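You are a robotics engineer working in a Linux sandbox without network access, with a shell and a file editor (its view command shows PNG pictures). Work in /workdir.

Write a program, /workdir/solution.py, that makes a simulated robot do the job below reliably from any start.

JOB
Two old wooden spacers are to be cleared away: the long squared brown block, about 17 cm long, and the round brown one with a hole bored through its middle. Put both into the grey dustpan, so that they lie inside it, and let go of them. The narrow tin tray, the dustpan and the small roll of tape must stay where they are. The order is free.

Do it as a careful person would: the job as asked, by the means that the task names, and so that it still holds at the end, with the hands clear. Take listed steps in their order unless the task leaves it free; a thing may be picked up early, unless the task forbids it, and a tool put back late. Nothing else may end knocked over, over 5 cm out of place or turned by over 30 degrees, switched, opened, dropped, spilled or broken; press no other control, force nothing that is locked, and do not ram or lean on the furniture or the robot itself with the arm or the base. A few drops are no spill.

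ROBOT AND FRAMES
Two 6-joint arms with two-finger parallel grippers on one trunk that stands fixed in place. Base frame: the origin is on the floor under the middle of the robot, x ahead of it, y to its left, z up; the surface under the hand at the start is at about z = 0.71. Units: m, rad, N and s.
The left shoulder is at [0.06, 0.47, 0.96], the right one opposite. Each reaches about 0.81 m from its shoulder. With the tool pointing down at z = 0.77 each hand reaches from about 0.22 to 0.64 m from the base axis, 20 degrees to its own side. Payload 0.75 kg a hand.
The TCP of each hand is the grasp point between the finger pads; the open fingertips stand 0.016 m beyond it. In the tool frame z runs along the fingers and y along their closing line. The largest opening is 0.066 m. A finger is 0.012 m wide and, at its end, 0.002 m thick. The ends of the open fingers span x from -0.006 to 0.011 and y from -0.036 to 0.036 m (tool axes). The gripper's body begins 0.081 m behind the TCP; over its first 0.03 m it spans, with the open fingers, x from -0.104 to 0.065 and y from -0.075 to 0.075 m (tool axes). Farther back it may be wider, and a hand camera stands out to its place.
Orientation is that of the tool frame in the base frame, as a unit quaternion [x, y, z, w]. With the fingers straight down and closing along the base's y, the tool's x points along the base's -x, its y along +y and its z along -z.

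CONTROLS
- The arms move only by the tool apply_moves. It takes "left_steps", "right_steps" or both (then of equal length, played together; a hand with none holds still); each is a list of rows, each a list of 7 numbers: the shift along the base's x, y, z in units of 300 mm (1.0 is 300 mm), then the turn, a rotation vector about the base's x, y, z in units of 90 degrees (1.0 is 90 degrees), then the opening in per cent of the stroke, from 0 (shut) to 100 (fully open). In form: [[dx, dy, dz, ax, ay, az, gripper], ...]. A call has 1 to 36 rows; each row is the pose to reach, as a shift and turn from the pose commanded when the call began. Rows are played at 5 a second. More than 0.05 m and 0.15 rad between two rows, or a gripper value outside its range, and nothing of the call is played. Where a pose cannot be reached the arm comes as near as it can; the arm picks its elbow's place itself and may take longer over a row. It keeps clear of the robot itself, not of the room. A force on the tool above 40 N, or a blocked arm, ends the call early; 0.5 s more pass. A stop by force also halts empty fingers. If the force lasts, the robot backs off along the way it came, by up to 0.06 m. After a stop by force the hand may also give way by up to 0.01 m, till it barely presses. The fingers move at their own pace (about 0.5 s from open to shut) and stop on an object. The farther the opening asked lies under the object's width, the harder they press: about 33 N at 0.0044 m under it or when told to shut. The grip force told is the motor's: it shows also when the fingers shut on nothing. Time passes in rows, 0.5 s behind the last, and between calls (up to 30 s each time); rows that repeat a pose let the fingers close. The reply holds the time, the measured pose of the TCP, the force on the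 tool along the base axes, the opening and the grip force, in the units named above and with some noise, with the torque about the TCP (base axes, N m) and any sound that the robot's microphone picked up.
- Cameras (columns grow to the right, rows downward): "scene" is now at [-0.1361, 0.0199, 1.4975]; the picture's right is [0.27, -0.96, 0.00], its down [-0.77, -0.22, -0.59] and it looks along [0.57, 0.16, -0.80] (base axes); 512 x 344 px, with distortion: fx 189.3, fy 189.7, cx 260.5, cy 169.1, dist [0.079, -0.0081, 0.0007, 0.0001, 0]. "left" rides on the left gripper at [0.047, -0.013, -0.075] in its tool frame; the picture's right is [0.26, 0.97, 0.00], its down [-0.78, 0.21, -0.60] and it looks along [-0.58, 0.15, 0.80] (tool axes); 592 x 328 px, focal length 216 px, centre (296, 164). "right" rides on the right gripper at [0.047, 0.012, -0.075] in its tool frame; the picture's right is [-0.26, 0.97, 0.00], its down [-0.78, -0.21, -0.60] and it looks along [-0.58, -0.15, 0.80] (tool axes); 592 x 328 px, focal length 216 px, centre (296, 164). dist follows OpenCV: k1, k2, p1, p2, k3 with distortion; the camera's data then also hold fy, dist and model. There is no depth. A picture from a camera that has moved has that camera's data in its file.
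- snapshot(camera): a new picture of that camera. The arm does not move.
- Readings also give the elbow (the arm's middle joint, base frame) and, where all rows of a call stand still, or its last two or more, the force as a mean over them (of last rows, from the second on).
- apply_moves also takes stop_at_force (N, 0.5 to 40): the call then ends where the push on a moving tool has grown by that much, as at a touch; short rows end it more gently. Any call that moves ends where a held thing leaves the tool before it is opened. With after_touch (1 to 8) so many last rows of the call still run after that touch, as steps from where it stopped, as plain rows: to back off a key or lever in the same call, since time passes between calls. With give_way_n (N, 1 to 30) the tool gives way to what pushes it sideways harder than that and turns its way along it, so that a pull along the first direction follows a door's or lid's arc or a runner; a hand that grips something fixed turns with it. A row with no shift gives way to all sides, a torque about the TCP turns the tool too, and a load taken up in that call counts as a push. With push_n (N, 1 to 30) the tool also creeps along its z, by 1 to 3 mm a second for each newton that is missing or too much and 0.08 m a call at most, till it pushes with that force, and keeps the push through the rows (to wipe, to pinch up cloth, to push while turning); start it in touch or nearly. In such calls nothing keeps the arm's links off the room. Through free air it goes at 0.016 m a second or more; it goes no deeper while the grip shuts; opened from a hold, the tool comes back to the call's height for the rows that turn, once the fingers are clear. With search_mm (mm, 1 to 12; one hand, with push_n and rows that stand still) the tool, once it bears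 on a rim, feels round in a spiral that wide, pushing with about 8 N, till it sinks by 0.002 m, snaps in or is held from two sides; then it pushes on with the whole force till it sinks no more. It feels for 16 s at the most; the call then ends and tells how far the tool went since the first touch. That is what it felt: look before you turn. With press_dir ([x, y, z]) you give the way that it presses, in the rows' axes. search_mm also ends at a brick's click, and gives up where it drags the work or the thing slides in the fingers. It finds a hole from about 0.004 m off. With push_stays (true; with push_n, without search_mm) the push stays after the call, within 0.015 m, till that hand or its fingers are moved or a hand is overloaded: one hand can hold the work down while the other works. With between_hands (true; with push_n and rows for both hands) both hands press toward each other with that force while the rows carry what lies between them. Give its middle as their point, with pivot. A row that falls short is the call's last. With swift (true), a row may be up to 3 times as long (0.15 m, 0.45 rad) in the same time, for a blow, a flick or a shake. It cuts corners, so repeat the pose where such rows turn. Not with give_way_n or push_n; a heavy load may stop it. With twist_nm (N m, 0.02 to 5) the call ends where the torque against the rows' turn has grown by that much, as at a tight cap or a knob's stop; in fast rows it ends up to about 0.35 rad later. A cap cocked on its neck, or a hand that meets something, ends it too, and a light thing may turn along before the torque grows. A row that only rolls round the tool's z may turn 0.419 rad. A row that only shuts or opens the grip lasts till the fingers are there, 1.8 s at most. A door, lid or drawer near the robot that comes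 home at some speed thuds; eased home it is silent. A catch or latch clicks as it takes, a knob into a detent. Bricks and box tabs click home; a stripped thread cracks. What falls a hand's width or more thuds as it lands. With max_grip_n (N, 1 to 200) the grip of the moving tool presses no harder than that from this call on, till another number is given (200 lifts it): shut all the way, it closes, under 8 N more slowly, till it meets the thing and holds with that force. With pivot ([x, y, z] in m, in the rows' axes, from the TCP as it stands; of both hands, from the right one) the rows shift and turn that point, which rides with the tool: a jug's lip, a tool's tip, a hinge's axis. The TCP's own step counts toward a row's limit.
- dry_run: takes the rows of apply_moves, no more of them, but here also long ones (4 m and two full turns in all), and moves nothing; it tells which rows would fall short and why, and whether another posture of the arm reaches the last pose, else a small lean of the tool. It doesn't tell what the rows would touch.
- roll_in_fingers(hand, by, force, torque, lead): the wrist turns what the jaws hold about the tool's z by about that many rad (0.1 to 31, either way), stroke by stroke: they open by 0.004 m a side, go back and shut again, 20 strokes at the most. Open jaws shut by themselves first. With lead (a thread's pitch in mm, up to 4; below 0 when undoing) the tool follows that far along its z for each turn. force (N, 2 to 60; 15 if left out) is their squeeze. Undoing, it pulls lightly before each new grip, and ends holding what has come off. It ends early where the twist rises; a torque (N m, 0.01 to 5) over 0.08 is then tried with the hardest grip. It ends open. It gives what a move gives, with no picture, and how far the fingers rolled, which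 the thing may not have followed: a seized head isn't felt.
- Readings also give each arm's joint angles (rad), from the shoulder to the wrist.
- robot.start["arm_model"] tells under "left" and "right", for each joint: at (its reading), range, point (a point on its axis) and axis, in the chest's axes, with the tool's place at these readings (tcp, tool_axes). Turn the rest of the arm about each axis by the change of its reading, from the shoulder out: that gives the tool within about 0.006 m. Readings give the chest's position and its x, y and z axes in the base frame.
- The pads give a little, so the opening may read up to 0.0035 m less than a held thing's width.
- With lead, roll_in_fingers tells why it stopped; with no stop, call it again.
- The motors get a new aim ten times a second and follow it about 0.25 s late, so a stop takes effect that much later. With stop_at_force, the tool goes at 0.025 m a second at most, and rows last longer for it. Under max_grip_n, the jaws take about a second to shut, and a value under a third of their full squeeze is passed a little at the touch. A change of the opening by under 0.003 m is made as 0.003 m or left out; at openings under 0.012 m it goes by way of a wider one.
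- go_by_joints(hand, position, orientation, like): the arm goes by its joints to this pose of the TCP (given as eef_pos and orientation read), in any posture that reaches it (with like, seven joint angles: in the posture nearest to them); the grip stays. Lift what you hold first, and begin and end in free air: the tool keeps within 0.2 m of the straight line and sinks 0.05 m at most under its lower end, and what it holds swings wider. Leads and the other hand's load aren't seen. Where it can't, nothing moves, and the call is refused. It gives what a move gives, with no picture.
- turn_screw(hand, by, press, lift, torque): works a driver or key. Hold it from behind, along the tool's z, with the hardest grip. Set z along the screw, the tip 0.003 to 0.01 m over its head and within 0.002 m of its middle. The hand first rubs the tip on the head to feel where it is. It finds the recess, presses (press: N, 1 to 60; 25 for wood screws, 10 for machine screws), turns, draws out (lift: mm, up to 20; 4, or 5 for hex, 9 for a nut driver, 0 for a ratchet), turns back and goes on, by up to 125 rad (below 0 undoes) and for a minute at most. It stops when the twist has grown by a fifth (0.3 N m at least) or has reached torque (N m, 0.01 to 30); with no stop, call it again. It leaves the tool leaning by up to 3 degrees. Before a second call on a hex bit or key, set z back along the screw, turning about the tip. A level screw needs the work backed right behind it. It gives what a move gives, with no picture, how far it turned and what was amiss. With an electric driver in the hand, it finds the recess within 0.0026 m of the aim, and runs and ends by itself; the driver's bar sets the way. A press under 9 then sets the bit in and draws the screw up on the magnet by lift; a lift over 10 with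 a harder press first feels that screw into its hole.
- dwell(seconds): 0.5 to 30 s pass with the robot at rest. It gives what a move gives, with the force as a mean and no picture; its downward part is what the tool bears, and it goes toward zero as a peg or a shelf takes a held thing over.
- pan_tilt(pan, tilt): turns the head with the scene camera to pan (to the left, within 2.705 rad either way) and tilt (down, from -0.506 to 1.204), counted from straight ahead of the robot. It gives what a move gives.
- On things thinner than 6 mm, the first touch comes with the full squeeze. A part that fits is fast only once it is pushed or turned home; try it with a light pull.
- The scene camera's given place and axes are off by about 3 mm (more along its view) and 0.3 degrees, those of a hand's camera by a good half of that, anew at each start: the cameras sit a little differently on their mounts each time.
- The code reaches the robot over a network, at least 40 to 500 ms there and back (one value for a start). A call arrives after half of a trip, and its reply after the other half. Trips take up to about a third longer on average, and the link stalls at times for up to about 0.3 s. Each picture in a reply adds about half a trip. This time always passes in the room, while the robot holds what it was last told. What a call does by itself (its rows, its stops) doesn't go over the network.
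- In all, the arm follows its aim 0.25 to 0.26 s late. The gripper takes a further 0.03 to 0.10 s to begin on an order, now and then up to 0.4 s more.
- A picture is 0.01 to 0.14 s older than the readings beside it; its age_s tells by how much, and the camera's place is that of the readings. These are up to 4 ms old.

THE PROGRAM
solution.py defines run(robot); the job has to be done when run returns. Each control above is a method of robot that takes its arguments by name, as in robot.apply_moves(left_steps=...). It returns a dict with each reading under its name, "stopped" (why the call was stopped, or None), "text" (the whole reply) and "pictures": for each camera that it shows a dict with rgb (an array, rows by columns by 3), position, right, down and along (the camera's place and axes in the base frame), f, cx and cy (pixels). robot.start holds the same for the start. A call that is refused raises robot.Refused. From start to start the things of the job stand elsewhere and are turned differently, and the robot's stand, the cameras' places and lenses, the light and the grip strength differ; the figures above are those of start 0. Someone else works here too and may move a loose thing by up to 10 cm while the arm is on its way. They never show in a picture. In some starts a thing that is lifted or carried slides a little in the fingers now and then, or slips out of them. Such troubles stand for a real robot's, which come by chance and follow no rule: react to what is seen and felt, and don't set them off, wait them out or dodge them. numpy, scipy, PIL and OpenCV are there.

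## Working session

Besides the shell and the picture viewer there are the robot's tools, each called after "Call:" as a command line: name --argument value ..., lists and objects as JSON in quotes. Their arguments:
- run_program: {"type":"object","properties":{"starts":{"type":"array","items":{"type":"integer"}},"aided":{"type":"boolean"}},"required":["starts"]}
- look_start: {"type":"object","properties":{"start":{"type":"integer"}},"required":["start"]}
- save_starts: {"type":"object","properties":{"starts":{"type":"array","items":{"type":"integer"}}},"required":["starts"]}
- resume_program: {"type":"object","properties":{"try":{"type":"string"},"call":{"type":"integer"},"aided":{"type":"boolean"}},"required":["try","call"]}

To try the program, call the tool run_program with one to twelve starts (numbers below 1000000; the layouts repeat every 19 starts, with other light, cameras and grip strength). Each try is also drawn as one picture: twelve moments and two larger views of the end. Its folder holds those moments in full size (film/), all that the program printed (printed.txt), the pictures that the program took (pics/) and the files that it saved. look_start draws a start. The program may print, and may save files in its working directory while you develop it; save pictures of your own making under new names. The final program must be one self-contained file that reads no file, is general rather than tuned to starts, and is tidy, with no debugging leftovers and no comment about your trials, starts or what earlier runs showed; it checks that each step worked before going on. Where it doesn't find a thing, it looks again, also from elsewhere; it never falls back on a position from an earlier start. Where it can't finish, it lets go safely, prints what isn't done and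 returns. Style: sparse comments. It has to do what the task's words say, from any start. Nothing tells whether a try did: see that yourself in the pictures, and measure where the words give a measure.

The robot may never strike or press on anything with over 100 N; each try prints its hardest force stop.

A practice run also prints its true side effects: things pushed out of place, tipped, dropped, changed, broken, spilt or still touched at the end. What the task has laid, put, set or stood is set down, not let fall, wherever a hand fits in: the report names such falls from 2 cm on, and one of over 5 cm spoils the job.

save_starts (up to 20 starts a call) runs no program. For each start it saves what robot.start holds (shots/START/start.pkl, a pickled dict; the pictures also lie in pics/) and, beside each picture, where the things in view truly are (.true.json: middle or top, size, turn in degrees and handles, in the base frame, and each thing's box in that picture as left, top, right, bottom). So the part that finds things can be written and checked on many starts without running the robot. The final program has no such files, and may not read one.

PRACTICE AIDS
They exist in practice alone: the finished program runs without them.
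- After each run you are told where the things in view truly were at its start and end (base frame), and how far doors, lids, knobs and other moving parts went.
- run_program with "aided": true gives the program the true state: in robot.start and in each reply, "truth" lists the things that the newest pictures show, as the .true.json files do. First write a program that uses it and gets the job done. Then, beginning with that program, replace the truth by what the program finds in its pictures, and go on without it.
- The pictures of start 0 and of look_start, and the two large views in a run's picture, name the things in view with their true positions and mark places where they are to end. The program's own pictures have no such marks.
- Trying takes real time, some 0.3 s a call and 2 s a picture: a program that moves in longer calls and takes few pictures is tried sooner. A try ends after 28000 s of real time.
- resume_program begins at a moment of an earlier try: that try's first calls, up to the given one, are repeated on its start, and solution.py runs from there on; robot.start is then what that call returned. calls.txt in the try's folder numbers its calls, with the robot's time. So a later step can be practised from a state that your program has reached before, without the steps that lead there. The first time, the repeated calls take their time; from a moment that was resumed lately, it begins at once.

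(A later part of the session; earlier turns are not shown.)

```bash
cd /workdir && ls && wc -l src/*.py && cat src/a_head.py src/b_vision.py
```

```text
build.sh
creep.py
dbg.py
dev.py
ed.py
h1.pkl
h2.pkl
h3.pkl
lib.py
pics
replay.py
runs
s1.pkl
shots
slips.py
solution.py
src
src_v1
start0
t1.py
t10.py
t11.py
t12.py
t13.py
t14.py
t2.py
t3.py
t4.py
t5.py
t6.py
t7.py
t8.py
t9.py
tab.py
tt.py
   96 src/a_head.py
  283 src/b_vision.py
   36 src/c_arm.py
  242 src/d_plan.py
  159 src/e_move.py
  211 src/f_job.py
 1027 total
"""Puts the long wooden block and the bored wooden wheel into the dustpan."""
import itertools
from dataclasses import dataclass, field, replace

import cv2
import numpy as np
from scipy.spatial.transform import Rotation

BENCH = 0.71
UP = np.array([0.0, 0.0, 1.0])
HANDS = ("left", "right")

WHEEL_R, WHEEL_FACE_R, HOLE_R, WHEEL_H, WHEEL_BAND = 0.062, 0.055, 0.0216, 0.06, 0.043
BLOCK = np.array([0.17, 0.035, 0.05])

# The dustpan's frame: origin on the bench, x from the handle toward the lip.
PAN_BACK, PAN_KINK, PAN_LIP, PAN_WALL_END, PAN_FRONT = -0.043, 0.009, 0.126, 0.158, 0.1715
PAN_HALF, PAN_H, PAN_SHEET = 0.12, 0.048, 0.003
PAN_HANDLE, PAN_HANDLE_H = -0.1715, 0.064
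SLOT_X, SLOT_Y = PAN_BACK + PAN_SHEET + BLOCK[0] / 2, 0.074

MAX_OPENING, FINGERTIP = 0.066, 0.016
FULL_REACH = 0.584
MAX_SKEW = 0.11
# The shoulder (N m, N m per rad): it starts to sink or rise at these moments, and reads more at a touch.
MOMENT_DOWN, MOMENT_UP, MOMENT_TOUCH, STIFFNESS = 0.5, -3.3, 3.8, 170.0
PARK = np.array([0.25, 0.52, 1.0])
HEAD_POSES = ((0.0, 0.9), (0.4, 1.0), (-0.4, 1.0))
MAX_MOVES = 20
ROBOT_FRONT = 0.2
CARRY = 0.09
RELAY_COST, REDO_COST, MAX_COST = 2.0, 8.0, 25.0


def turn(vector):
    return Rotation.from_rotvec(vector).as_matrix()


def rotvec(matrix):
    return Rotation.from_matrix(matrix).as_rotvec()


def dot(a, b):
    return (a * b).sum(-1)


def unit(v):
    return v / np.maximum(np.linalg.norm(v, axis=-1, keepdims=True), 1e-9)


def wrap(angle, period=2 * np.pi):
    return (angle + period / 2) % period - period / 2


def grid(*axes):
    return np.stack(np.meshgrid(*axes, indexing="ij"), -1).reshape(-1, len(axes))


def box(size):
    return grid(*[(-s / 2, s / 2) for s in size])


def circle(radius, z, count=48):
    a = np.arange(count) * 2 * np.pi / count
    return np.c_[radius * np.cos(a), radius * np.sin(a), np.full(count, z)]


@dataclass
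class Pose:
    p: np.ndarray
    R: np.ndarray

    @staticmethod
    def level(x, y, z, yaw=0.0):
        return Pose(np.array([x, y, z], float), turn(UP * yaw))

    @property
    def yaw(self):
        return np.arctan2(self.R[1, 0], self.R[0, 0])

    def __call__(self, points):
        return np.asarray(points) @ self.R.T + self.p

    def __matmul__(self, other):
        return Pose(self(other.p), self.R @ other.R)

    def inv(self):
        return Pose(-self.R.T @ self.p, self.R.T)

    def moved(self, shift, spin=(0.0, 0.0, 0.0)):
        return Pose(self.p + shift, turn(spin) @ self.R)

    def to(self, other):
        """The shift and the rotation vector that lead to the other pose."""
        return other.p - self.p, rotvec(other.R @ self.R.T)


# ---------------------------------------------------------------- seeing

@dataclass
class Shape:
    """A convex outline, and inner lines that are dark on their left as seen from above."""
    corners: np.ndarray
    cue: tuple
    lines: list = field(default_factory=list)


# A cue weighs the steps in warmth and in lightness that are met on leaving a thing.
WOOD_CUE, PAN_CUE, DARK_CUE = (-7.0, 0.0), (10.0, 0.8), (0.0, 3.5)
PAN_SHAPE = Shape(np.array([(x, y, z) for y in (-PAN_HALF, PAN_HALF) for x, z in (
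    (PAN_BACK, 0), (PAN_BACK, PAN_H), (PAN_KINK, PAN_H), (PAN_WALL_END, 0.004), (PAN_FRONT, 0))]), PAN_CUE,
    [np.array([(PAN_LIP, 0.11, 0.005), (PAN_LIP, -0.11, 0.005)])])


@dataclass
class Form:
    """A wooden thing in one of the ways it can lie, about its middle."""
    name: str
    size: np.ndarray
    shape: Shape
    face: np.ndarray
    skin: np.ndarray
    yaws: np.ndarray
    width: float
    reach: float

    def fits(self, opening):
        """Whether fingers that stand so hold this thing and nothing else."""
        return self.width - 0.005 < opening < self.width + (0.0012 if self.name == "block" else 0.009)


def block_form(width, height):
    size = np.array([BLOCK[0], width, height])
    face = grid(np.linspace(-0.07, 0.07, 9), np.array([-0.25, 0.25]) * width, [height / 2])
    skin = grid(np.linspace(-0.5, 0.5, 13), (-0.5, 0.5), (-0.4, 0.3)) * size
    return Form("block", size, Shape(box(size), WOOD_CUE), face, skin, np.radians(np.arange(0, 180, 12)), width, 0.58)


def wheel_form():
    rings = [circle(radius, side * height / 2) for side in (-1, 1)
             for radius, height in ((WHEEL_FACE_R, WHEEL_H), (WHEEL_R, WHEEL_BAND))]
    hole = circle(HOLE_R, WHEEL_H / 2, 32)[np.r_[:32, 0]]
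    return Form("wheel", np.array([2 * WHEEL_R, 2 * WHEEL_R, WHEEL_H]), Shape(np.vstack(rings), WOOD_CUE, [hole]),
                circle(0.04, WHEEL_H / 2, 16), circle(WHEEL_R, -WHEEL_BAND / 2, 32), np.zeros(1), 0.043, 0.572)


FORMS = {"block": [block_form(BLOCK[1], BLOCK[2]), block_form(BLOCK[2], BLOCK[1])], "wheel": [wheel_form()]}


def finger_points(opening, side):
    """Corners of one finger in the tool frame."""
    sections = ((0.016, 0.006, 0.002), (-0.035, 0.021, 0.026), (-0.048, 0.03, 0.026), (-0.06, 0.025, 0.026))
    return np.array([(x, side * (opening / 2 + y), z) for z, half, thick in sections
                     for x in (-half, half) for y in (0, thick)])


class View:
    """A picture with its camera. Its channels: three of colour, warmth, lightness, validity."""

    def __init__(self, picture):
        self.eye = np.array(picture["position"], float)
        self.axes = np.array([picture[k] for k in ("right", "down", "along")], float)
        self.focal = np.array([picture["f"], picture.get("fy", picture["f"])])
        self.centre = np.array([picture["cx"], picture["cy"]]) - 0.5
        self.dist = picture.get("dist")
        self.rgb = cv2.GaussianBlur(picture["rgb"].astype(np.float32), (0, 0), 0.7)
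        r, g, b = cv2.split(self.rgb)
        grey = (r + g + b) / 3
        self.colour = np.dstack([grey, 2 * (r - g), 2 * (g - b)])
        self.tone = np.dstack([np.log((r + 10) / (b + 10)), np.log(grey + 10), np.ones_like(grey)])

    def move(self, pose):
        self.eye, self.axes = pose(self.eye), self.axes @ pose.R.T

    def project(self, points):
        c = (points - self.eye) @ self.axes.T
        xy = c[..., :2] / np.maximum(c[..., 2:], 0.005)
        if self.dist is not None:
            k1, k2, p1, p2, k3 = self.dist
            x, y = xy[..., :1], xy[..., 1:]
            r2 = np.minimum(x * x + y * y, 4.0)
            xy = xy * (1 + r2 * (k1 + r2 * (k2 + r2 * k3)) + 2 * (p1 * y + p2 * x)) + r2 * [p2, p1]
        return xy * self.focal + self.centre

    def sample(self, uv):
        flat = np.clip(uv.reshape(-1, 2), -9, 9999).astype(np.float32)
        padded = np.resize(flat, (len(flat) // 1024 + 1, 1024, 2))
        values = np.dstack([cv2.remap(part, padded, None, cv2.INTER_LINEAR) for part in (self.colour, self.tone)])
        return values.reshape(-1, 6)[:len(flat)].reshape(uv.shape[:-1] + (6,))

    def at(self, points):
        return self.sample(self.project(points))

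    def hide(self, points, margin):
        hull = cv2.convexHull(np.clip(self.project(points), -9999, 9999).round().astype(np.int32))
        mask = np.zeros(self.tone.shape[:2], np.uint8)
        cv2.fillConvexPoly(mask, hull, 1)
        cv2.polylines(mask, [hull], True, 1, 2 * margin + 1)
        self.tone[mask > 0, 2] = 0

    def unhide(self):
        self.tone[..., 2] = 1


def outline(view, shape, pose, spacing=0.005):
    """Points of the shape's lines in its own frame, their outward normals in the picture, their cues."""
    order = cv2.convexHull(view.project(pose(shape.corners)).astype(np.float32),
                           clockwise=True, returnPoints=False)[:, 0]
    curves = [(shape.corners[np.r_[order, order[0]]], shape.cue)]
    if (view.eye - pose.p) @ pose.R[:, 2] > 0.05:
        curves += [(line, DARK_CUE) for line in shape.lines]
    points, tangents, cues = [], [], []
    for curve, cue in curves:
        for a, b in zip(curve, curve[1:]):
            count = max(1, round(np.linalg.norm(b - a) / spacing))
            points += [a + (b - a) * (k + 0.5) / count for k in range(count)]
            tangents += [unit(b - a)] * count
            cues += [cue] * count
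    points = np.array(points)
    along = unit(view.project(pose(points + 0.001 * np.array(tangents))) - view.project(pose(points)))
    return points, along[:, ::-1] * [-1, 1], np.array(cues)


def contrast(inner, outer, cues):
    """How well two sides of a line agree with its cue, from -1 to 1, and where both are visible."""
    seen = np.minimum(inner[..., 5], outer[..., 5]) > 0.99
    return np.clip(((outer - inner)[..., 3:5] * cues).sum(-1), -1, 1) * seen, seen


def find_edges(view, uv, normals, cues, span):
    """For each point: how far along its normal the edge lies, how clear it is, and whether it is in view."""
    k = np.arange(-span - 3, span + 4)
    profile = view.sample(uv[:, None] + k[:, None] * normals[:, None])
    step, seen = contrast(profile[:, :-6], profile[:, 6:], cues[:, None])
    slope = np.linalg.norm(profile[:, 4:-2, :3] - profile[:, 2:-4, :3], axis=-1)
    response = np.sqrt(slope) * np.maximum(step, 0) * np.exp(-0.5 * (k[3:-3] / span) ** 2)
    best = np.clip(response.argmax(1), 1, 2 * span - 1)
    rows = np.arange(len(uv))
    left, peak, right = (slope[rows, best + d] for d in (-1, 0, 1))
    fraction = np.clip(0.5 * (right - left) / np.maximum(2 * peak - left - right, 1e-3), -1, 1)
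    return best - span + fraction, np.maximum(step[rows, best], 0), seen[:, span]


@dataclass
class Fit:
    pose: Pose
    quality: float
    seen: float


def fit(view, shape, pose, slack, spans, prior=None, pivot=None, tolerance=1.5):
    """Moves the shape onto the picture's edges. slack: how far it may shift and turn about pivot from the prior."""
    prior, slack = prior or pose, np.array(slack, float)
    lever = Pose(np.zeros(3) if pivot is None else prior.inv()(pivot), np.eye(3))
    prior, state = prior @ lever, pose @ lever
    for span in spans:
        points, normals, cues = outline(view, shape, state @ lever.inv())
        points = points - lever.p
        uv = view.project(state(points))
        offsets, clarity, seen = find_edges(view, uv, normals, cues, span)
        goal = dot(uv, normals) + offsets
        scale = max(span / 3, tolerance * 0.7)
        for _ in range(4):
            miss, *nudged = (dot(view.project(state.moved(e[:3], e[3:])(points)), normals) - goal
                             for e in np.eye(7, 6, -1) * 1e-4)
            J = (np.array(nudged) - miss).T * 1e4
            weight = clarity * seen / (1 + (miss / scale) ** 2) / (2.5 * scale) ** 2
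            step = -np.linalg.solve(J.T * weight @ J + np.diag(slack ** -2),
                                    J.T @ (weight * miss) + np.concatenate(prior.to(state)) / slack ** 2)
            state = state.moved(step[:3], step[3:])
    good = seen & (clarity > 0.4) & (np.abs(miss) < tolerance)
    return Fit(state @ lever.inv(), good.sum() / max(seen.sum(), 1), seen.mean())


def best_shift(view, shape, pose, shifts, gap):
    """The shifted pose whose outline has the best contrast, gap pixels to either side."""
    points, normals, cues = outline(view, shape, pose, 0.008)
    uv = view.project(pose(points) + shifts[:, None])
    score, seen = contrast(view.sample(uv - gap * normals), view.sample(uv + gap * normals), cues)
    score = score.sum(1) / np.maximum(seen.sum(1), 0.4 * len(points))
    return score.max(), pose.moved(shifts[score.argmax()])


def evenness(view, form, pose):
    """The share of what lies just inside the outline that is as warm in colour as the top."""
    points, normals, _ = outline(view, replace(form.shape, lines=[]), pose)
    top, rim = view.at(pose(form.face)), view.sample(view.project(pose(points)) - 5 * normals)
    top, rim = (data[data[:, 5] > 0.99, 3] for data in (top, rim))
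    return np.mean(rim > np.median(top) - 0.35) if len(top) and len(rim) else 0.0


FLAT_SLACK = (0.03, 0.03, 1e-4, 1e-4, 1e-4, 0.2)


class TopView:
    """The work area as the head camera shows it from straight above."""
    CELL = 0.005
    XS, YS = np.arange(0.1, 0.95, CELL), np.arange(-0.8, 0.8, CELL)

    def __init__(self, view):
        self.view = view
        self.xy = grid(self.XS, self.YS).reshape(len(self.XS), len(self.YS), 2)
        self.ground = self.layer(BENCH)
        middle = (np.abs(self.xy - [0.45, 0.0]) < [0.17, 0.4]).all(-1) & (self.ground[..., 5] > 0.99)
        tones = self.ground[middle][:, 3:5]
        tones = tones[tones[:, 1] > np.percentile(tones[:, 1], 40)]
        self.warmth, self.light = np.percentile(tones[:, 0], 65), np.median(tones[:, 1])

    def layer(self, z):
        return self.view.at(np.dstack([self.xy, np.full(self.xy.shape[:2], z)]))

    def wood(self, data):
        return np.minimum(np.clip((data[..., 3] - self.warmth - 0.05) / 0.1, 0, 1),
                          np.clip((self.light - data[..., 4] - 0.15) / 0.15, 0, 1)) * data[..., 5]

    def mean_over(self, values, seen, yaw, start, end):
        """For each cell: the mean of what is seen of a strip across a dustpan that stands there."""
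        a = np.arange(-44, 45) * self.CELL
        x, y, _ = (grid(a, a, [0]) @ turn(UP * yaw)).T
        strip = (x > start) & (x < end) & (np.abs(y) < PAN_HALF - 0.01)
        sums = cv2.filter2D(np.dstack([values * seen, seen]).astype(np.float32), -1, strip.reshape(89, 89) / strip.sum())
        return sums[..., 0] / np.maximum(sums[..., 1], 0.3)

    def fit_pan(self, start):
        return fit(self.view, PAN_SHAPE, start, FLAT_SLACK, (5, 4, 3, 2, 2), tolerance=1.0)

    def find_pan(self, last=None):
        """The dustpan is cooler in colour than the bench and has a dark lip."""
        if last is not None and (found := self.fit_pan(last)).quality > 0.7 and found.seen > 0.2:
            return found
        ground = self.layer(BENCH)
        seen = (ground[..., 5] > 0.99) & (self.xy[..., 0] > ROBOT_FRONT + 0.03)
        dark = np.clip((self.light - ground[..., 4] - 0.25) / 0.3, 0, 1)
        cool = np.clip((self.warmth - ground[..., 3]) / 0.08, 0, 1)
        yaws = np.radians(np.arange(0, 360, 6))
        scores = np.array([
            self.mean_over(dark, seen, yaw, PAN_LIP + 0.006, PAN_FRONT - 0.006)
            - 0.5 * self.mean_over(dark, seen, yaw, PAN_LIP - 0.04, PAN_LIP - 0.006)
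            - 0.5 * self.mean_over(dark, seen, yaw, PAN_FRONT + 0.006, PAN_FRONT + 0.025)
            + self.mean_over(cool, seen, yaw, PAN_BACK, PAN_FRONT) for yaw in yaws])
        scores[:, (np.abs(self.xy - [0.5, 0.0]) > [0.25, 0.55]).any(-1)] = -1
        fits = [] if last is None else [(found.quality + 0.4, found)]
        for _ in range(6):
            k, i, j = np.unravel_index(scores.argmax(), scores.shape)
            found = self.fit_pan(Pose.level(*self.xy[i, j], BENCH, yaws[k]))
            fits.append((found.quality + 0.3 * scores[k, i, j], found))
            scores[np.arange(k - 3, k + 4) % len(yaws), max(i - 8, 0):i + 9, max(j - 8, 0):j + 9] = -1
        best = max(fits, key=lambda f: f[0] * (f[1].seen > 0.2))[1]
        return best if best.quality > 0.55 and best.seen > 0.2 else None

    def find_wood(self, forms):
        """The best fit among the given forms of a thing, as (form, fit)."""
        woody = self.wood(self.layer(BENCH + 0.035))[::2, ::2] > 0.6
        cells = self.xy[::2, ::2][woody]
        cells = cells[(cells[:, 0] > 0.18) & (cells[:, 0] < 0.8)]
        tiles = np.floor(cells / 0.15)
        starts = []
        for tile in np.unique(tiles, axis=0):
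            spots = cells[(tiles == tile).all(1)]
            middle = spots.mean(0)
            shifts = np.pad(spots - middle, ((0, 0), (0, 1)))
            for form in forms:
                poses = [Pose.level(*middle, BENCH + form.size[2] / 2 + 0.002, yaw) for yaw in form.yaws]
                starts.append((*max((best_shift(self.view, form.shape, pose, shifts, 2.5) for pose in poses),
                                    key=lambda s: s[0]), form))
        best = (0.0, None, None)
        for _, pose, form in sorted(starts, key=lambda s: -s[0])[:6]:
            found = fit(self.view, form.shape, pose, FLAT_SLACK, (4, 3, 2, 2), tolerance=1.0)
            found.quality *= self.wood(self.view.at(found.pose(form.face))).mean() * (1 if form is forms[0] else 0.7)
            best = max(best, (found.quality, form, found), key=lambda b: b[0])
        return best[1:] if best[0] > 0.45 else None

    def bare(self, radius):
        """Places with nothing but bench within the radius."""
        tone = cv2.GaussianBlur(self.ground[..., 3:], (0, 0), 1.0)
        plain = (np.abs(tone[..., 1] - self.light) < 0.35) & (np.abs(tone[..., 0] - self.warmth) < 0.12)
        room = cv2.distanceTransform((plain & (tone[..., 2] > 0.99)).astype(np.uint8), cv2.DIST_L2, 5)
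        return self.xy[::2, ::2][room[::2, ::2] * self.CELL > radius]
```

```bash
cd /workdir && cat src/c_arm.py src/d_plan.py
```

```text
# ---------------------------------------------------------------- the arms' geometry

UPPER_ARM, FOREARM, HAND_LENGTH = 0.306, 0.3, 0.2
SHOULDERS = {"left": np.array([0.06, 0.47, 0.96]), "right": np.array([0.06, -0.47, 0.96])}
DOWN = np.diag([-1.0, 1.0, -1.0])


def gripper_points(opening):
    """Points on the outside of the fingers, their rail and the cameras, in the tool frame."""
    z = np.array([0.016, 0.004, -0.008, -0.02, -0.035, -0.048])
    half = np.interp(-z, (-0.016, 0.035, 0.048), (0.006, 0.021, 0.03))
    outer = opening / 2 + np.interp(-z, (-0.016, 0.035), (0.002, 0.026))
    return np.vstack([np.c_[sx * half, sy * outer, z] for sx in (-1, 1) for sy in (-1, 1)]
                     + [grid((-0.02, 0.02), (-0.075, 0.075), [-0.078]), grid((0.05, 0.065), (-0.022, 0.022), [-0.074]),
                        grid((-0.075, -0.105), (-0.022, 0.022), [-0.095]), grid([-0.12], (-0.022, 0.022), [-0.115])])


def posture(hand, p, R):
    """The wrist's distance from the shoulder and the six joint angles, elbow up, for any number of tool poses."""
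    fingers, closing = R[..., 2], R[..., 1]
    wrist = p - HAND_LENGTH * fingers - SHOULDERS[hand]
    reach = np.linalg.norm(wrist, axis=-1)
    d = np.clip(reach, 0.05, UPPER_ARM + FOREARM)
    rise = np.arcsin(wrist[..., 2] / reach)
    upper = rise + np.arccos(np.clip((UPPER_ARM ** 2 + d * d - FOREARM ** 2) / (2 * UPPER_ARM * d), -1, 1))
    lower = rise - np.arccos(np.clip((FOREARM ** 2 + d * d - UPPER_ARM ** 2) / (2 * FOREARM * d), -1, 1))
    outward = unit(wrist * [1, 1, 0])
    forearm = outward * np.cos(lower)[..., None] + UP * np.sin(lower)[..., None]
    hinge, elbow_hinge = unit(np.cross(forearm, fingers)), np.cross(UP, outward)
    return reach, np.stack([
        np.arctan2(wrist[..., 1], wrist[..., 0]), upper, upper - lower,
        np.arctan2(dot(np.cross(elbow_hinge, hinge), forearm), dot(elbow_hinge, hinge)),
        np.arccos(np.clip(dot(forearm, fingers), -1, 1)),
        np.arctan2(dot(np.cross(hinge, closing), fingers), dot(hinge, closing))], -1)


def over(value, limit, scale):
    return (np.maximum(value - limit, 0) / scale) ** 2


def posture_cost(hand, p, R, limit):
    reach, q = posture(hand, p, R)
    twist, bend, roll = np.abs(q[..., 3]), q[..., 4], np.abs(q[..., 5])
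    cost = (over(reach, limit - 0.045, 0.025) + over(0.26, reach, 0.04) + over(0.7, bend, 0.3)
            + over(twist, 0.5, 0.8) + over(roll, 1.2, 2.0))
    nearest = (R[..., 0, :] @ gripper_points(MAX_OPENING).T).min(-1) + p[..., 0]
    allowed = (reach < limit) & (bend > 0.25) & (bend < 2.05) & (roll < 2.85) & (nearest > ROBOT_FRONT)
    return np.where(allowed, cost, np.inf)


def route(hand, start, goal, load=np.zeros((0, 3))):
    """Poses from start to goal that turn the way the wrist can go and keep the load off the robot."""
    short = wrap(np.arctan2(*goal.R[1::-1, 1]) - np.arctan2(*start.R[1::-1, 1]))
    options = []
    for swing in (short, short - np.copysign(2 * np.pi, short)):
        rest = rotvec(turn(-UP * swing) @ goal.R @ start.R.T)
        count = 2 + int(max(np.linalg.norm(goal.p - start.p) / 0.024, (abs(swing) + np.linalg.norm(rest)) / 0.085))
        t = np.linspace(0, 1, count + 1)[:, None]
        t = t * t * (3 - 2 * t)
        R = turn(t * UP * swing) @ turn(t * rest) @ start.R
        sway = R[:, :, 2] - (1 - t) * start.R[:, 2] - t * goal.R[:, 2]
        p = (1 - t) * start.p + t * goal.p + HAND_LENGTH * sway * [1, 1, 0]
        nearest = (R[:, 0] @ np.r_[gripper_points(MAX_OPENING), load].T).min(1) + p[:, 0]
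        p[:, 0] += np.maximum(min(ROBOT_FRONT, nearest[0], nearest[-1]) - nearest, 0)
        jump = np.abs(np.diff(posture(hand, p, R)[1][:, 5])).max()
        options.append((jump > np.pi, [Pose(*pose) for pose in zip(p[1:], R[1:])]))
    return min(options, key=lambda option: option[0])[1]


# ---------------------------------------------------------------- planning

@dataclass
class Thing:
    form: Form
    pose: Pose

    @property
    def corners(self):
        return self.pose(self.form.shape.corners)

    def distance(self, points):
        q = np.abs(self.pose.inv()(points))
        if self.form.name == "wheel":
            return np.maximum(np.hypot(q[..., 0], q[..., 1]) - WHEEL_R, q[..., 2] - WHEEL_H / 2)
        return (q - self.form.size / 2).max(-1)


@dataclass
class Pan:
    pose: Pose

    def distance(self, points):
        x, y, z = np.moveaxis(self.pose.inv()(points), -1, 0)
        y = np.abs(y)
        height = np.interp(x, (PAN_KINK, PAN_WALL_END), (PAN_H, 0.004))
        side = np.max([y - PAN_HALF, PAN_HALF - PAN_SHEET - y, PAN_BACK - x, x - PAN_WALL_END, z - height], 0)
        back = np.max([y - PAN_HALF, PAN_BACK - x, x - PAN_BACK - PAN_SHEET, z - PAN_H], 0)
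        handle = np.max([y - 0.013, PAN_HANDLE - x, x - PAN_BACK, z - PAN_HANDLE_H], 0)
        return np.min([side, back, handle], 0)

    def outside(self, point):
        """How far a point is beyond the dustpan's outline, seen from above."""
        return (np.abs(self.pose.inv()(point)[..., :2] - [(PAN_BACK + PAN_FRONT) / 2, 0])
                - [(PAN_FRONT - PAN_BACK) / 2, PAN_HALF]).max(-1)

    def hide_near_walls(self, view):
        corners, eye = PAN_SHAPE.corners, self.pose.inv()(view.eye)
        for outward, at in (([-1, 0, 0], -PAN_BACK), ([0, 1, 0], PAN_HALF), ([0, -1, 0], PAN_HALF)):
            if eye @ outward > at:
                view.hide(self.pose(corners[np.isclose(corners @ outward, at)]), 0)

    def holds(self, thing):
        x, y, _ = self.pose.inv()(thing.corners).T
        return x.min() > PAN_BACK - 0.008 and x.max() < PAN_LIP + 0.027 and np.abs(y).max() < PAN_HALF + 0.004


@dataclass
class Grip:
    """The tool in the frame of the thing, and the opening for getting on and off."""
    tool: Pose
    opening: float
    cost: float


def grips(form):
    wheel = form.name == "wheel"
    found = []
    for degrees in range(-24, 25, 6) if wheel else range(-30, 31, 10):
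        tilt = np.radians(degrees)
        R = turn([0, -tilt, 0]) @ DOWN
        depth = min(0.028, form.size[2] - 0.009) - (0.004 * abs(degrees) / 24 if wheel else 0)
        for offset in (-0.04, 0.04) if wheel else (-0.02, -0.01, 0.0, 0.01, 0.02):
            x, y = (1.09 * depth * np.tan(tilt), offset) if wheel else (offset + 0.4 * depth * np.tan(tilt), 0)
            tool = Pose(np.array([x, y, form.size[2] / 2 - depth]) - FINGERTIP * R[:, 2], R)
            cost = (degrees / 17) ** 2 if wheel else (degrees / 25) ** 2 + (offset / 0.022) ** 2
            found.append(Grip(tool, min(form.width + (0.023 if wheel else 0.017), MAX_OPENING), cost))
    return found


def risk(obstacles, points):
    gap = np.min([obstacle.distance(points).min(-1) for obstacle in obstacles], 0)
    return np.where(gap > -0.002, 10 * np.exp(-gap / 0.005), np.inf)


def carried(p, R, points):
    return p[:, None] + points @ R.transpose(0, 2, 1)


def turns(form):
    return np.radians(np.arange(0, 360, 10 if form.name == "wheel" else 180))


def plan_pick(hand, thing, grip, obstacles):
    """The cheapest way of laying the grip on the thing: its cost, and the thing's pose turned to suit."""
    R = thing.pose.R @ turn(turns(thing.form)[:, None] * UP)
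    p, tool_R = thing.pose.p + R @ grip.tool.p, R @ grip.tool.R
    cost = np.max([posture_cost(hand, p + shift, tool_R, FULL_REACH)
                   for shift in (0, UP * CARRY, -0.07 * tool_R[..., 2])], 0)
    cost += np.minimum(risk(obstacles, carried(p, tool_R, gripper_points(grip.opening))), 20)
    return cost.min(), Pose(thing.pose.p, R[cost.argmin()])


class Spots:
    """Places for a thing in a frame on the bench, each in every turn, level or leaning for reach."""

    def __init__(self, form, frame, places, obstacles, in_pan):
        self.form, self.frame, self.obstacles, self.in_pan = form, frame, obstacles, in_pan
        self.slide = frame.R[:, 0] * (0.026 if in_pan and form.name == "block" else 0.0)
        self.floor = BENCH + (PAN_SHEET if in_pan else 0.0)
        p = frame(np.c_[places[:, :2], np.full(len(places), form.size[2] / 2 + PAN_SHEET)])
        R = frame.R @ turn(places[:, 2:] * UP)
        cost = risk(obstacles, carried(p + self.slide, R, form.skin))
        if in_pan:
            cost += over(frame.inv()(carried(p, R, form.skin))[..., 0].max(1), PAN_LIP - 0.015, 0.02)
        keep = np.isfinite(cost)
        spins = turn(turns(form)[:, None] * UP)
        self.p, self.cost = np.repeat(p[keep], len(spins), 0), np.repeat(cost[keep], len(spins))
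        self.R = (R[keep, None] @ spins).reshape(-1, 3, 3)
        self.leaning = {hand: self.lean(hand) for hand in HANDS}

    def lean(self, hand):
        axes = [unit(np.cross(self.p - SHOULDERS[hand], UP))]
        if self.form.name == "block":
            axes.append(self.R[..., 0] * np.sign(dot(self.R[..., 0], axes[0]))[:, None])
        leans = [(axes[0], 0)] + list(itertools.product(axes, (4, 8, 12, 16)))
        R = np.concatenate([turn(axis * np.radians(degrees)) @ self.R for axis, degrees in leans])
        height = (R[:, 2] @ self.form.shape.corners.T).max(1)
        p = np.c_[np.tile(self.p[:, :2], (len(leans), 1)), self.floor + height]
        cost = np.concatenate([self.cost + (degrees / 9) ** 2 for _, degrees in leans])
        return p, R, cost + over(height, self.form.size[2] / 2, 0.012)

    def best(self, hand, grip, near=None):
        """The cheapest place for a thing held so: its cost and the thing's pose there."""
        p, R, cost = self.leaning[hand]
        tool_p, tool_R = p + R @ grip.tool.p, R @ grip.tool.R
        cost = cost + np.max([posture_cost(hand, tool_p + shift, tool_R, self.form.reach)
                              for shift in (0, self.slide, self.slide + UP * CARRY)], 0)
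        if near is not None:
            cost += 0.5 * (3 - dot(tool_R, near.R).sum(-1))
        good = np.argsort(cost)[:400]
        cost = cost[good] + risk(self.obstacles, carried(tool_p[good], tool_R[good], gripper_points(grip.opening)))
        if not np.isfinite(cost).any():
            return np.inf, None
        return cost.min(), Pose(p[good[cost.argmin()]], R[good[cost.argmin()]])


def pan_spots(form, pan, others, side):
    if form.name == "wheel":
        places = grid(np.arange(0.03, 0.08, 0.007), np.arange(-0.042, 0.043, 0.006), [0])
    else:
        ys = SLOT_Y + np.array([0.0, 0.006]) - (form.width - BLOCK[1]) / 3
        places = grid([SLOT_X], side * ys, np.radians([-5, 0, 5]))
    return Spots(form, pan.pose, places, [pan] + others, True)


@dataclass
class Move:
    cost: float
    hand: str = None
    thing: Thing = None
    grip: Grip = None
    spots: Spots = None
    goal: Pose = None


def plan_move(thing, spots, hands=HANDS):
    best = Move(np.inf)
    for hand, grip in itertools.product(hands, sorted(grips(thing.form), key=lambda g: g.cost)):
        cost, pose = plan_pick(hand, thing, grip, spots.obstacles)
        if cost + grip.cost < best.cost:
            more, goal = spots.best(hand, grip)
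            if cost + grip.cost + more < best.cost:
                best = Move(cost + grip.cost + more, hand, Thing(thing.form, pose), grip, spots, goal)
    return best


def plan_delivery(thing, spots, bare):
    """The next move of a thing: into the pan, or to where the other hand can take it on."""
    best = plan_move(thing, spots)
    if best.cost < RELAY_COST or not len(bare):
        return best
    farthest = np.max([np.linalg.norm(bare - s[:2], axis=1) for s in SHOULDERS.values()], 0)
    p = np.c_[bare, np.full(len(bare), BENCH + 0.003)]
    inside = Pan(spots.frame).outside(p) < 0.08
    room = np.min([obstacle.distance(p) for obstacle in spots.obstacles], 0) - thing.form.size[0] / 2
    cost = np.where(inside | (room < 0.02), np.inf, over(farthest, 0.5, 0.04) + over(0.05, room, 0.025))
    if np.isinf(cost.min()):
        return best
    places = grid(*bare[cost.argmin(), :, None], thing.form.yaws)
    halfway = Spots(thing.form, Pose.level(0, 0, BENCH), places, spots.obstacles, False)
    for giver, taker in (HANDS, HANDS[::-1]):
        first = plan_move(thing, halfway, [giver])
        if first.cost + RELAY_COST < best.cost:
            second = plan_move(Thing(thing.form, Pose.level(*first.goal.p, first.goal.yaw)), spots, [taker])
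            if first.cost + second.cost + RELAY_COST < best.cost:
                best = replace(first, cost=first.cost + second.cost + RELAY_COST)
    return best


def plan_next(pan, block, wheel, bare):
    """The block belongs along a side wall and the wheel beside it. By choice the block goes in first."""
    def deliver(thing, others, side=0):
        return plan_delivery(thing, pan_spots(thing.form, pan, others, side), bare)

    options = []
    if pan.holds(block):
        move = deliver(wheel, [block])
        if move.cost < REDO_COST:
            return move
        options.append((move.cost - REDO_COST, move))
    for side in (-1, 1):
        slot = Thing(block.form, pan.pose @ Pose.level(SLOT_X, side * SLOT_Y, block.form.size[2] / 2))
        first, second = deliver(block, [wheel], side), deliver(wheel, [slot] if pan.holds(block) else [slot, block])
        options.append((first.cost + (0 if pan.holds(wheel) else min(second.cost, MAX_COST)), first))
        if not pan.holds(block) and (not pan.holds(wheel) or abs(pan.pose.inv()(wheel.pose.p)[1]) < 0.02):
            options.append((second.cost + MAX_COST, second))
    return min(options, key=lambda option: option[0])[1]
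```

```bash
cd /workdir && cat src/e_move.py
```

```text
# ---------------------------------------------------------------- moving

class Trouble(Exception):
    """A step did not work out."""


class Arm:
    """One arm. told is the pose read, skew the tilt that the reading misses, load the form it holds."""

    def __init__(self, robot, hand):
        self.robot, self.hand, self.shoulder = robot, hand, SHOULDERS[hand]
        self.jaws, self.skew, self.load, self.reach = MAX_OPENING, np.zeros(3), None, FULL_REACH
        self.read(robot.start)

    def read(self, reply):
        position, self.force, self.elbow = (np.array(reply[f"{self.hand}_{k}"]) for k in ("eef_pos", "force", "elbow"))
        self.told = Pose(position, Rotation.from_quat(reply[f"{self.hand}_orientation"]).as_matrix())
        self.opening = reply[f"{self.hand}_opening"]

    @property
    def pose(self):
        return self.told.moved(0, self.skew)

    @property
    def wrist(self):
        return self.told([0, 0, -HAND_LENGTH]) - self.shoulder

    @property
    def hinge(self):
        return unit(np.cross(self.wrist, UP))

    @property
    def moment(self):
        """What lifts the arm about the shoulder: the joint's friction, and any touch from below."""
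        return np.cross(self.wrist, self.force) @ self.hinge

    def play(self, poses, **options):
        """Moves through the poses, counted from the pose read, so that the lag drops out. False after a stop."""
        base = self.told
        for k in range(0, len(poses), 36):
            part = poses[k:k + 36]
            rows = [[*shift / 0.3, *spin / (np.pi / 2), 100 * self.jaws / MAX_OPENING]
                    for shift, spin in map(base.to, part)]
            reply = self.robot.apply_moves(**{f"{self.hand}_steps": np.array(rows).tolist()}, **options)
            self.read(reply)
            base = part[-1]
            if self.load and self.opening < 0.6 * self.load.width:
                name, self.load = self.load.name, None
                raise Trouble(f"the {name} has slipped out")
            if reply["stopped"]:
                # Near full stretch the elbow's friction reads as a large force: lean rather than stretch.
                self.reach = max(min(self.reach, np.linalg.norm(self.wrist)) - 0.012, 0.545)
                return False
        return True

    def reachable(self, pose):
        """The pose, leaning outward as far as is needed to bring the wrist within reach."""
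        axis = unit(np.cross(pose.p - self.shoulder, UP))
        for _ in range(30):
            if posture(self.hand, pose.p, pose.R)[0] < self.reach:
                break
            pose = pose.moved(0, 0.01 * axis)
        return pose

    def set_jaws(self, opening):
        self.jaws = opening
        self.play([self.told] * 4)

    def travel(self, goal, bulk=np.zeros((0, 3))):
        self.skew, height = np.zeros(3), min(self.told.p[2], goal.p[2])
        for _ in range(3):
            if self.play([self.reachable(pose) for pose in route(self.hand, self.told, goal, bulk)]):
                return
            self.rise(UP, height)
        raise Trouble(f"the {self.hand} arm is held back")

    def nudge(self, goal):
        """A short straight move. It begins by taking up the play that friction leaves in the shoulder."""
        goal = self.reachable(self.told.moved(*self.pose.to(goal)))
        before, after = (posture(self.hand, pose.p, pose.R)[1][1] for pose in (self.told, goal))
        play = np.clip((self.moment - np.array([MOMENT_DOWN, MOMENT_UP])) / STIFFNESS, [-0.045, 0], [0, 0.045])
        spin = self.hinge * play[int(after > before)] * min(1, abs(after - before) / 0.012)
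        taut = Pose(self.shoulder - turn(spin) @ self.shoulder, turn(spin))
        shift, spin = self.told.to(goal)
        count = 1 + int(max(np.linalg.norm(shift) / 0.01, np.linalg.norm(spin) / 0.05))
        self.play([taut @ self.told.moved(shift * t, spin * t) for t in np.r_[np.linspace(0, 1, count + 1), 1]])

    def settle(self, goal, way):
        """Gets onto the line through the goal along the way."""
        for _ in range(3):
            miss = goal.p - self.pose.p
            miss -= way * (miss @ way)
            if np.linalg.norm(miss) < 0.0025 and np.linalg.norm(self.pose.to(goal)[1]) < 0.1:
                return
            self.nudge(Pose(self.pose.p + miss, goal.R))

    def advance(self, goal, way):
        """Goes down the way to the goal in steps until something holds the tool back. Gives what is left."""
        left = (goal.p - self.pose.p) @ way
        for _ in range(14):
            if left < 0.002:
                break
            step = left / max(1, round(left / 0.011))
            self.nudge(goal.moved(-way * (left - step)))
            before, left = left, (goal.p - self.pose.p) @ way
            if self.moment > MOMENT_TOUCH and before - left < 0.6 * step:
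                break
        return left

    def rise(self, way, height):
        goal = self.pose.moved(way * (height - self.pose.p[2]) / way[2])
        for _ in range(3):
            if self.pose.p[2] < height - 0.006:
                self.nudge(goal)

    def lower(self):
        """Feels its way down until the load rests."""
        for _ in range(12):
            height, taut = self.told.p[2], self.moment > MOMENT_DOWN
            self.play([self.told] * 10, push_n=4, press_dir=[0, 0, -1])
            if taut and height - self.told.p[2] < 0.003:
                return
        raise Trouble("the load found nothing to rest on")

    def let_go(self, opening):
        self.load, self.reach = None, FULL_REACH
        self.set_jaws(opening)
        self.rise(-self.pose.R[:, 2], min(self.pose.p[2] + 0.05, BENCH + 0.12))
        self.rise(UP, BENCH + 0.15)

    def park(self):
        goal = Pose(PARK * [1, np.sign(self.shoulder[1]), 1], DOWN)
        if np.linalg.norm(goal.p - self.told.p) > 0.06:
            self.travel(goal)

    def look(self):
        view = View(self.robot.snapshot(camera=self.hand)["pictures"][self.hand])
        view.move(self.pose @ self.told.inv())
        for side in (-1, 1):
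            view.hide(self.pose(finger_points(self.opening, side)), 5)
        return view

    def hide_in(self, view):
        wrist, bulk = self.wrist + self.shoulder, box((0.07, 0.07, 0.07))
        rail = grid((-0.03, 0.065), (-0.075, 0.075), (-0.075, -0.12))
        body = grid((-0.105, 0.03), (-0.025, 0.025), (-0.09, -0.2))
        for points in (finger_points(self.opening, -1), finger_points(self.opening, 1), np.r_[rail, body]):
            view.hide(self.pose(points), 1)
        for a, b in ((wrist, self.elbow), (self.elbow, self.shoulder)):
            view.hide(np.r_[a + bulk, b + bulk], 2)

    def level_by(self, landmark):
        """Takes the tilt of something that stands level for skew. Gives the change to all that was seen with it."""
        before = self.pose
        self.skew = self.skew + np.cross(landmark.R[:, 2], UP)
        self.skew *= min(1, MAX_SKEW / max(np.linalg.norm(self.skew), 1e-9))
        return self.pose @ before.inv()
```

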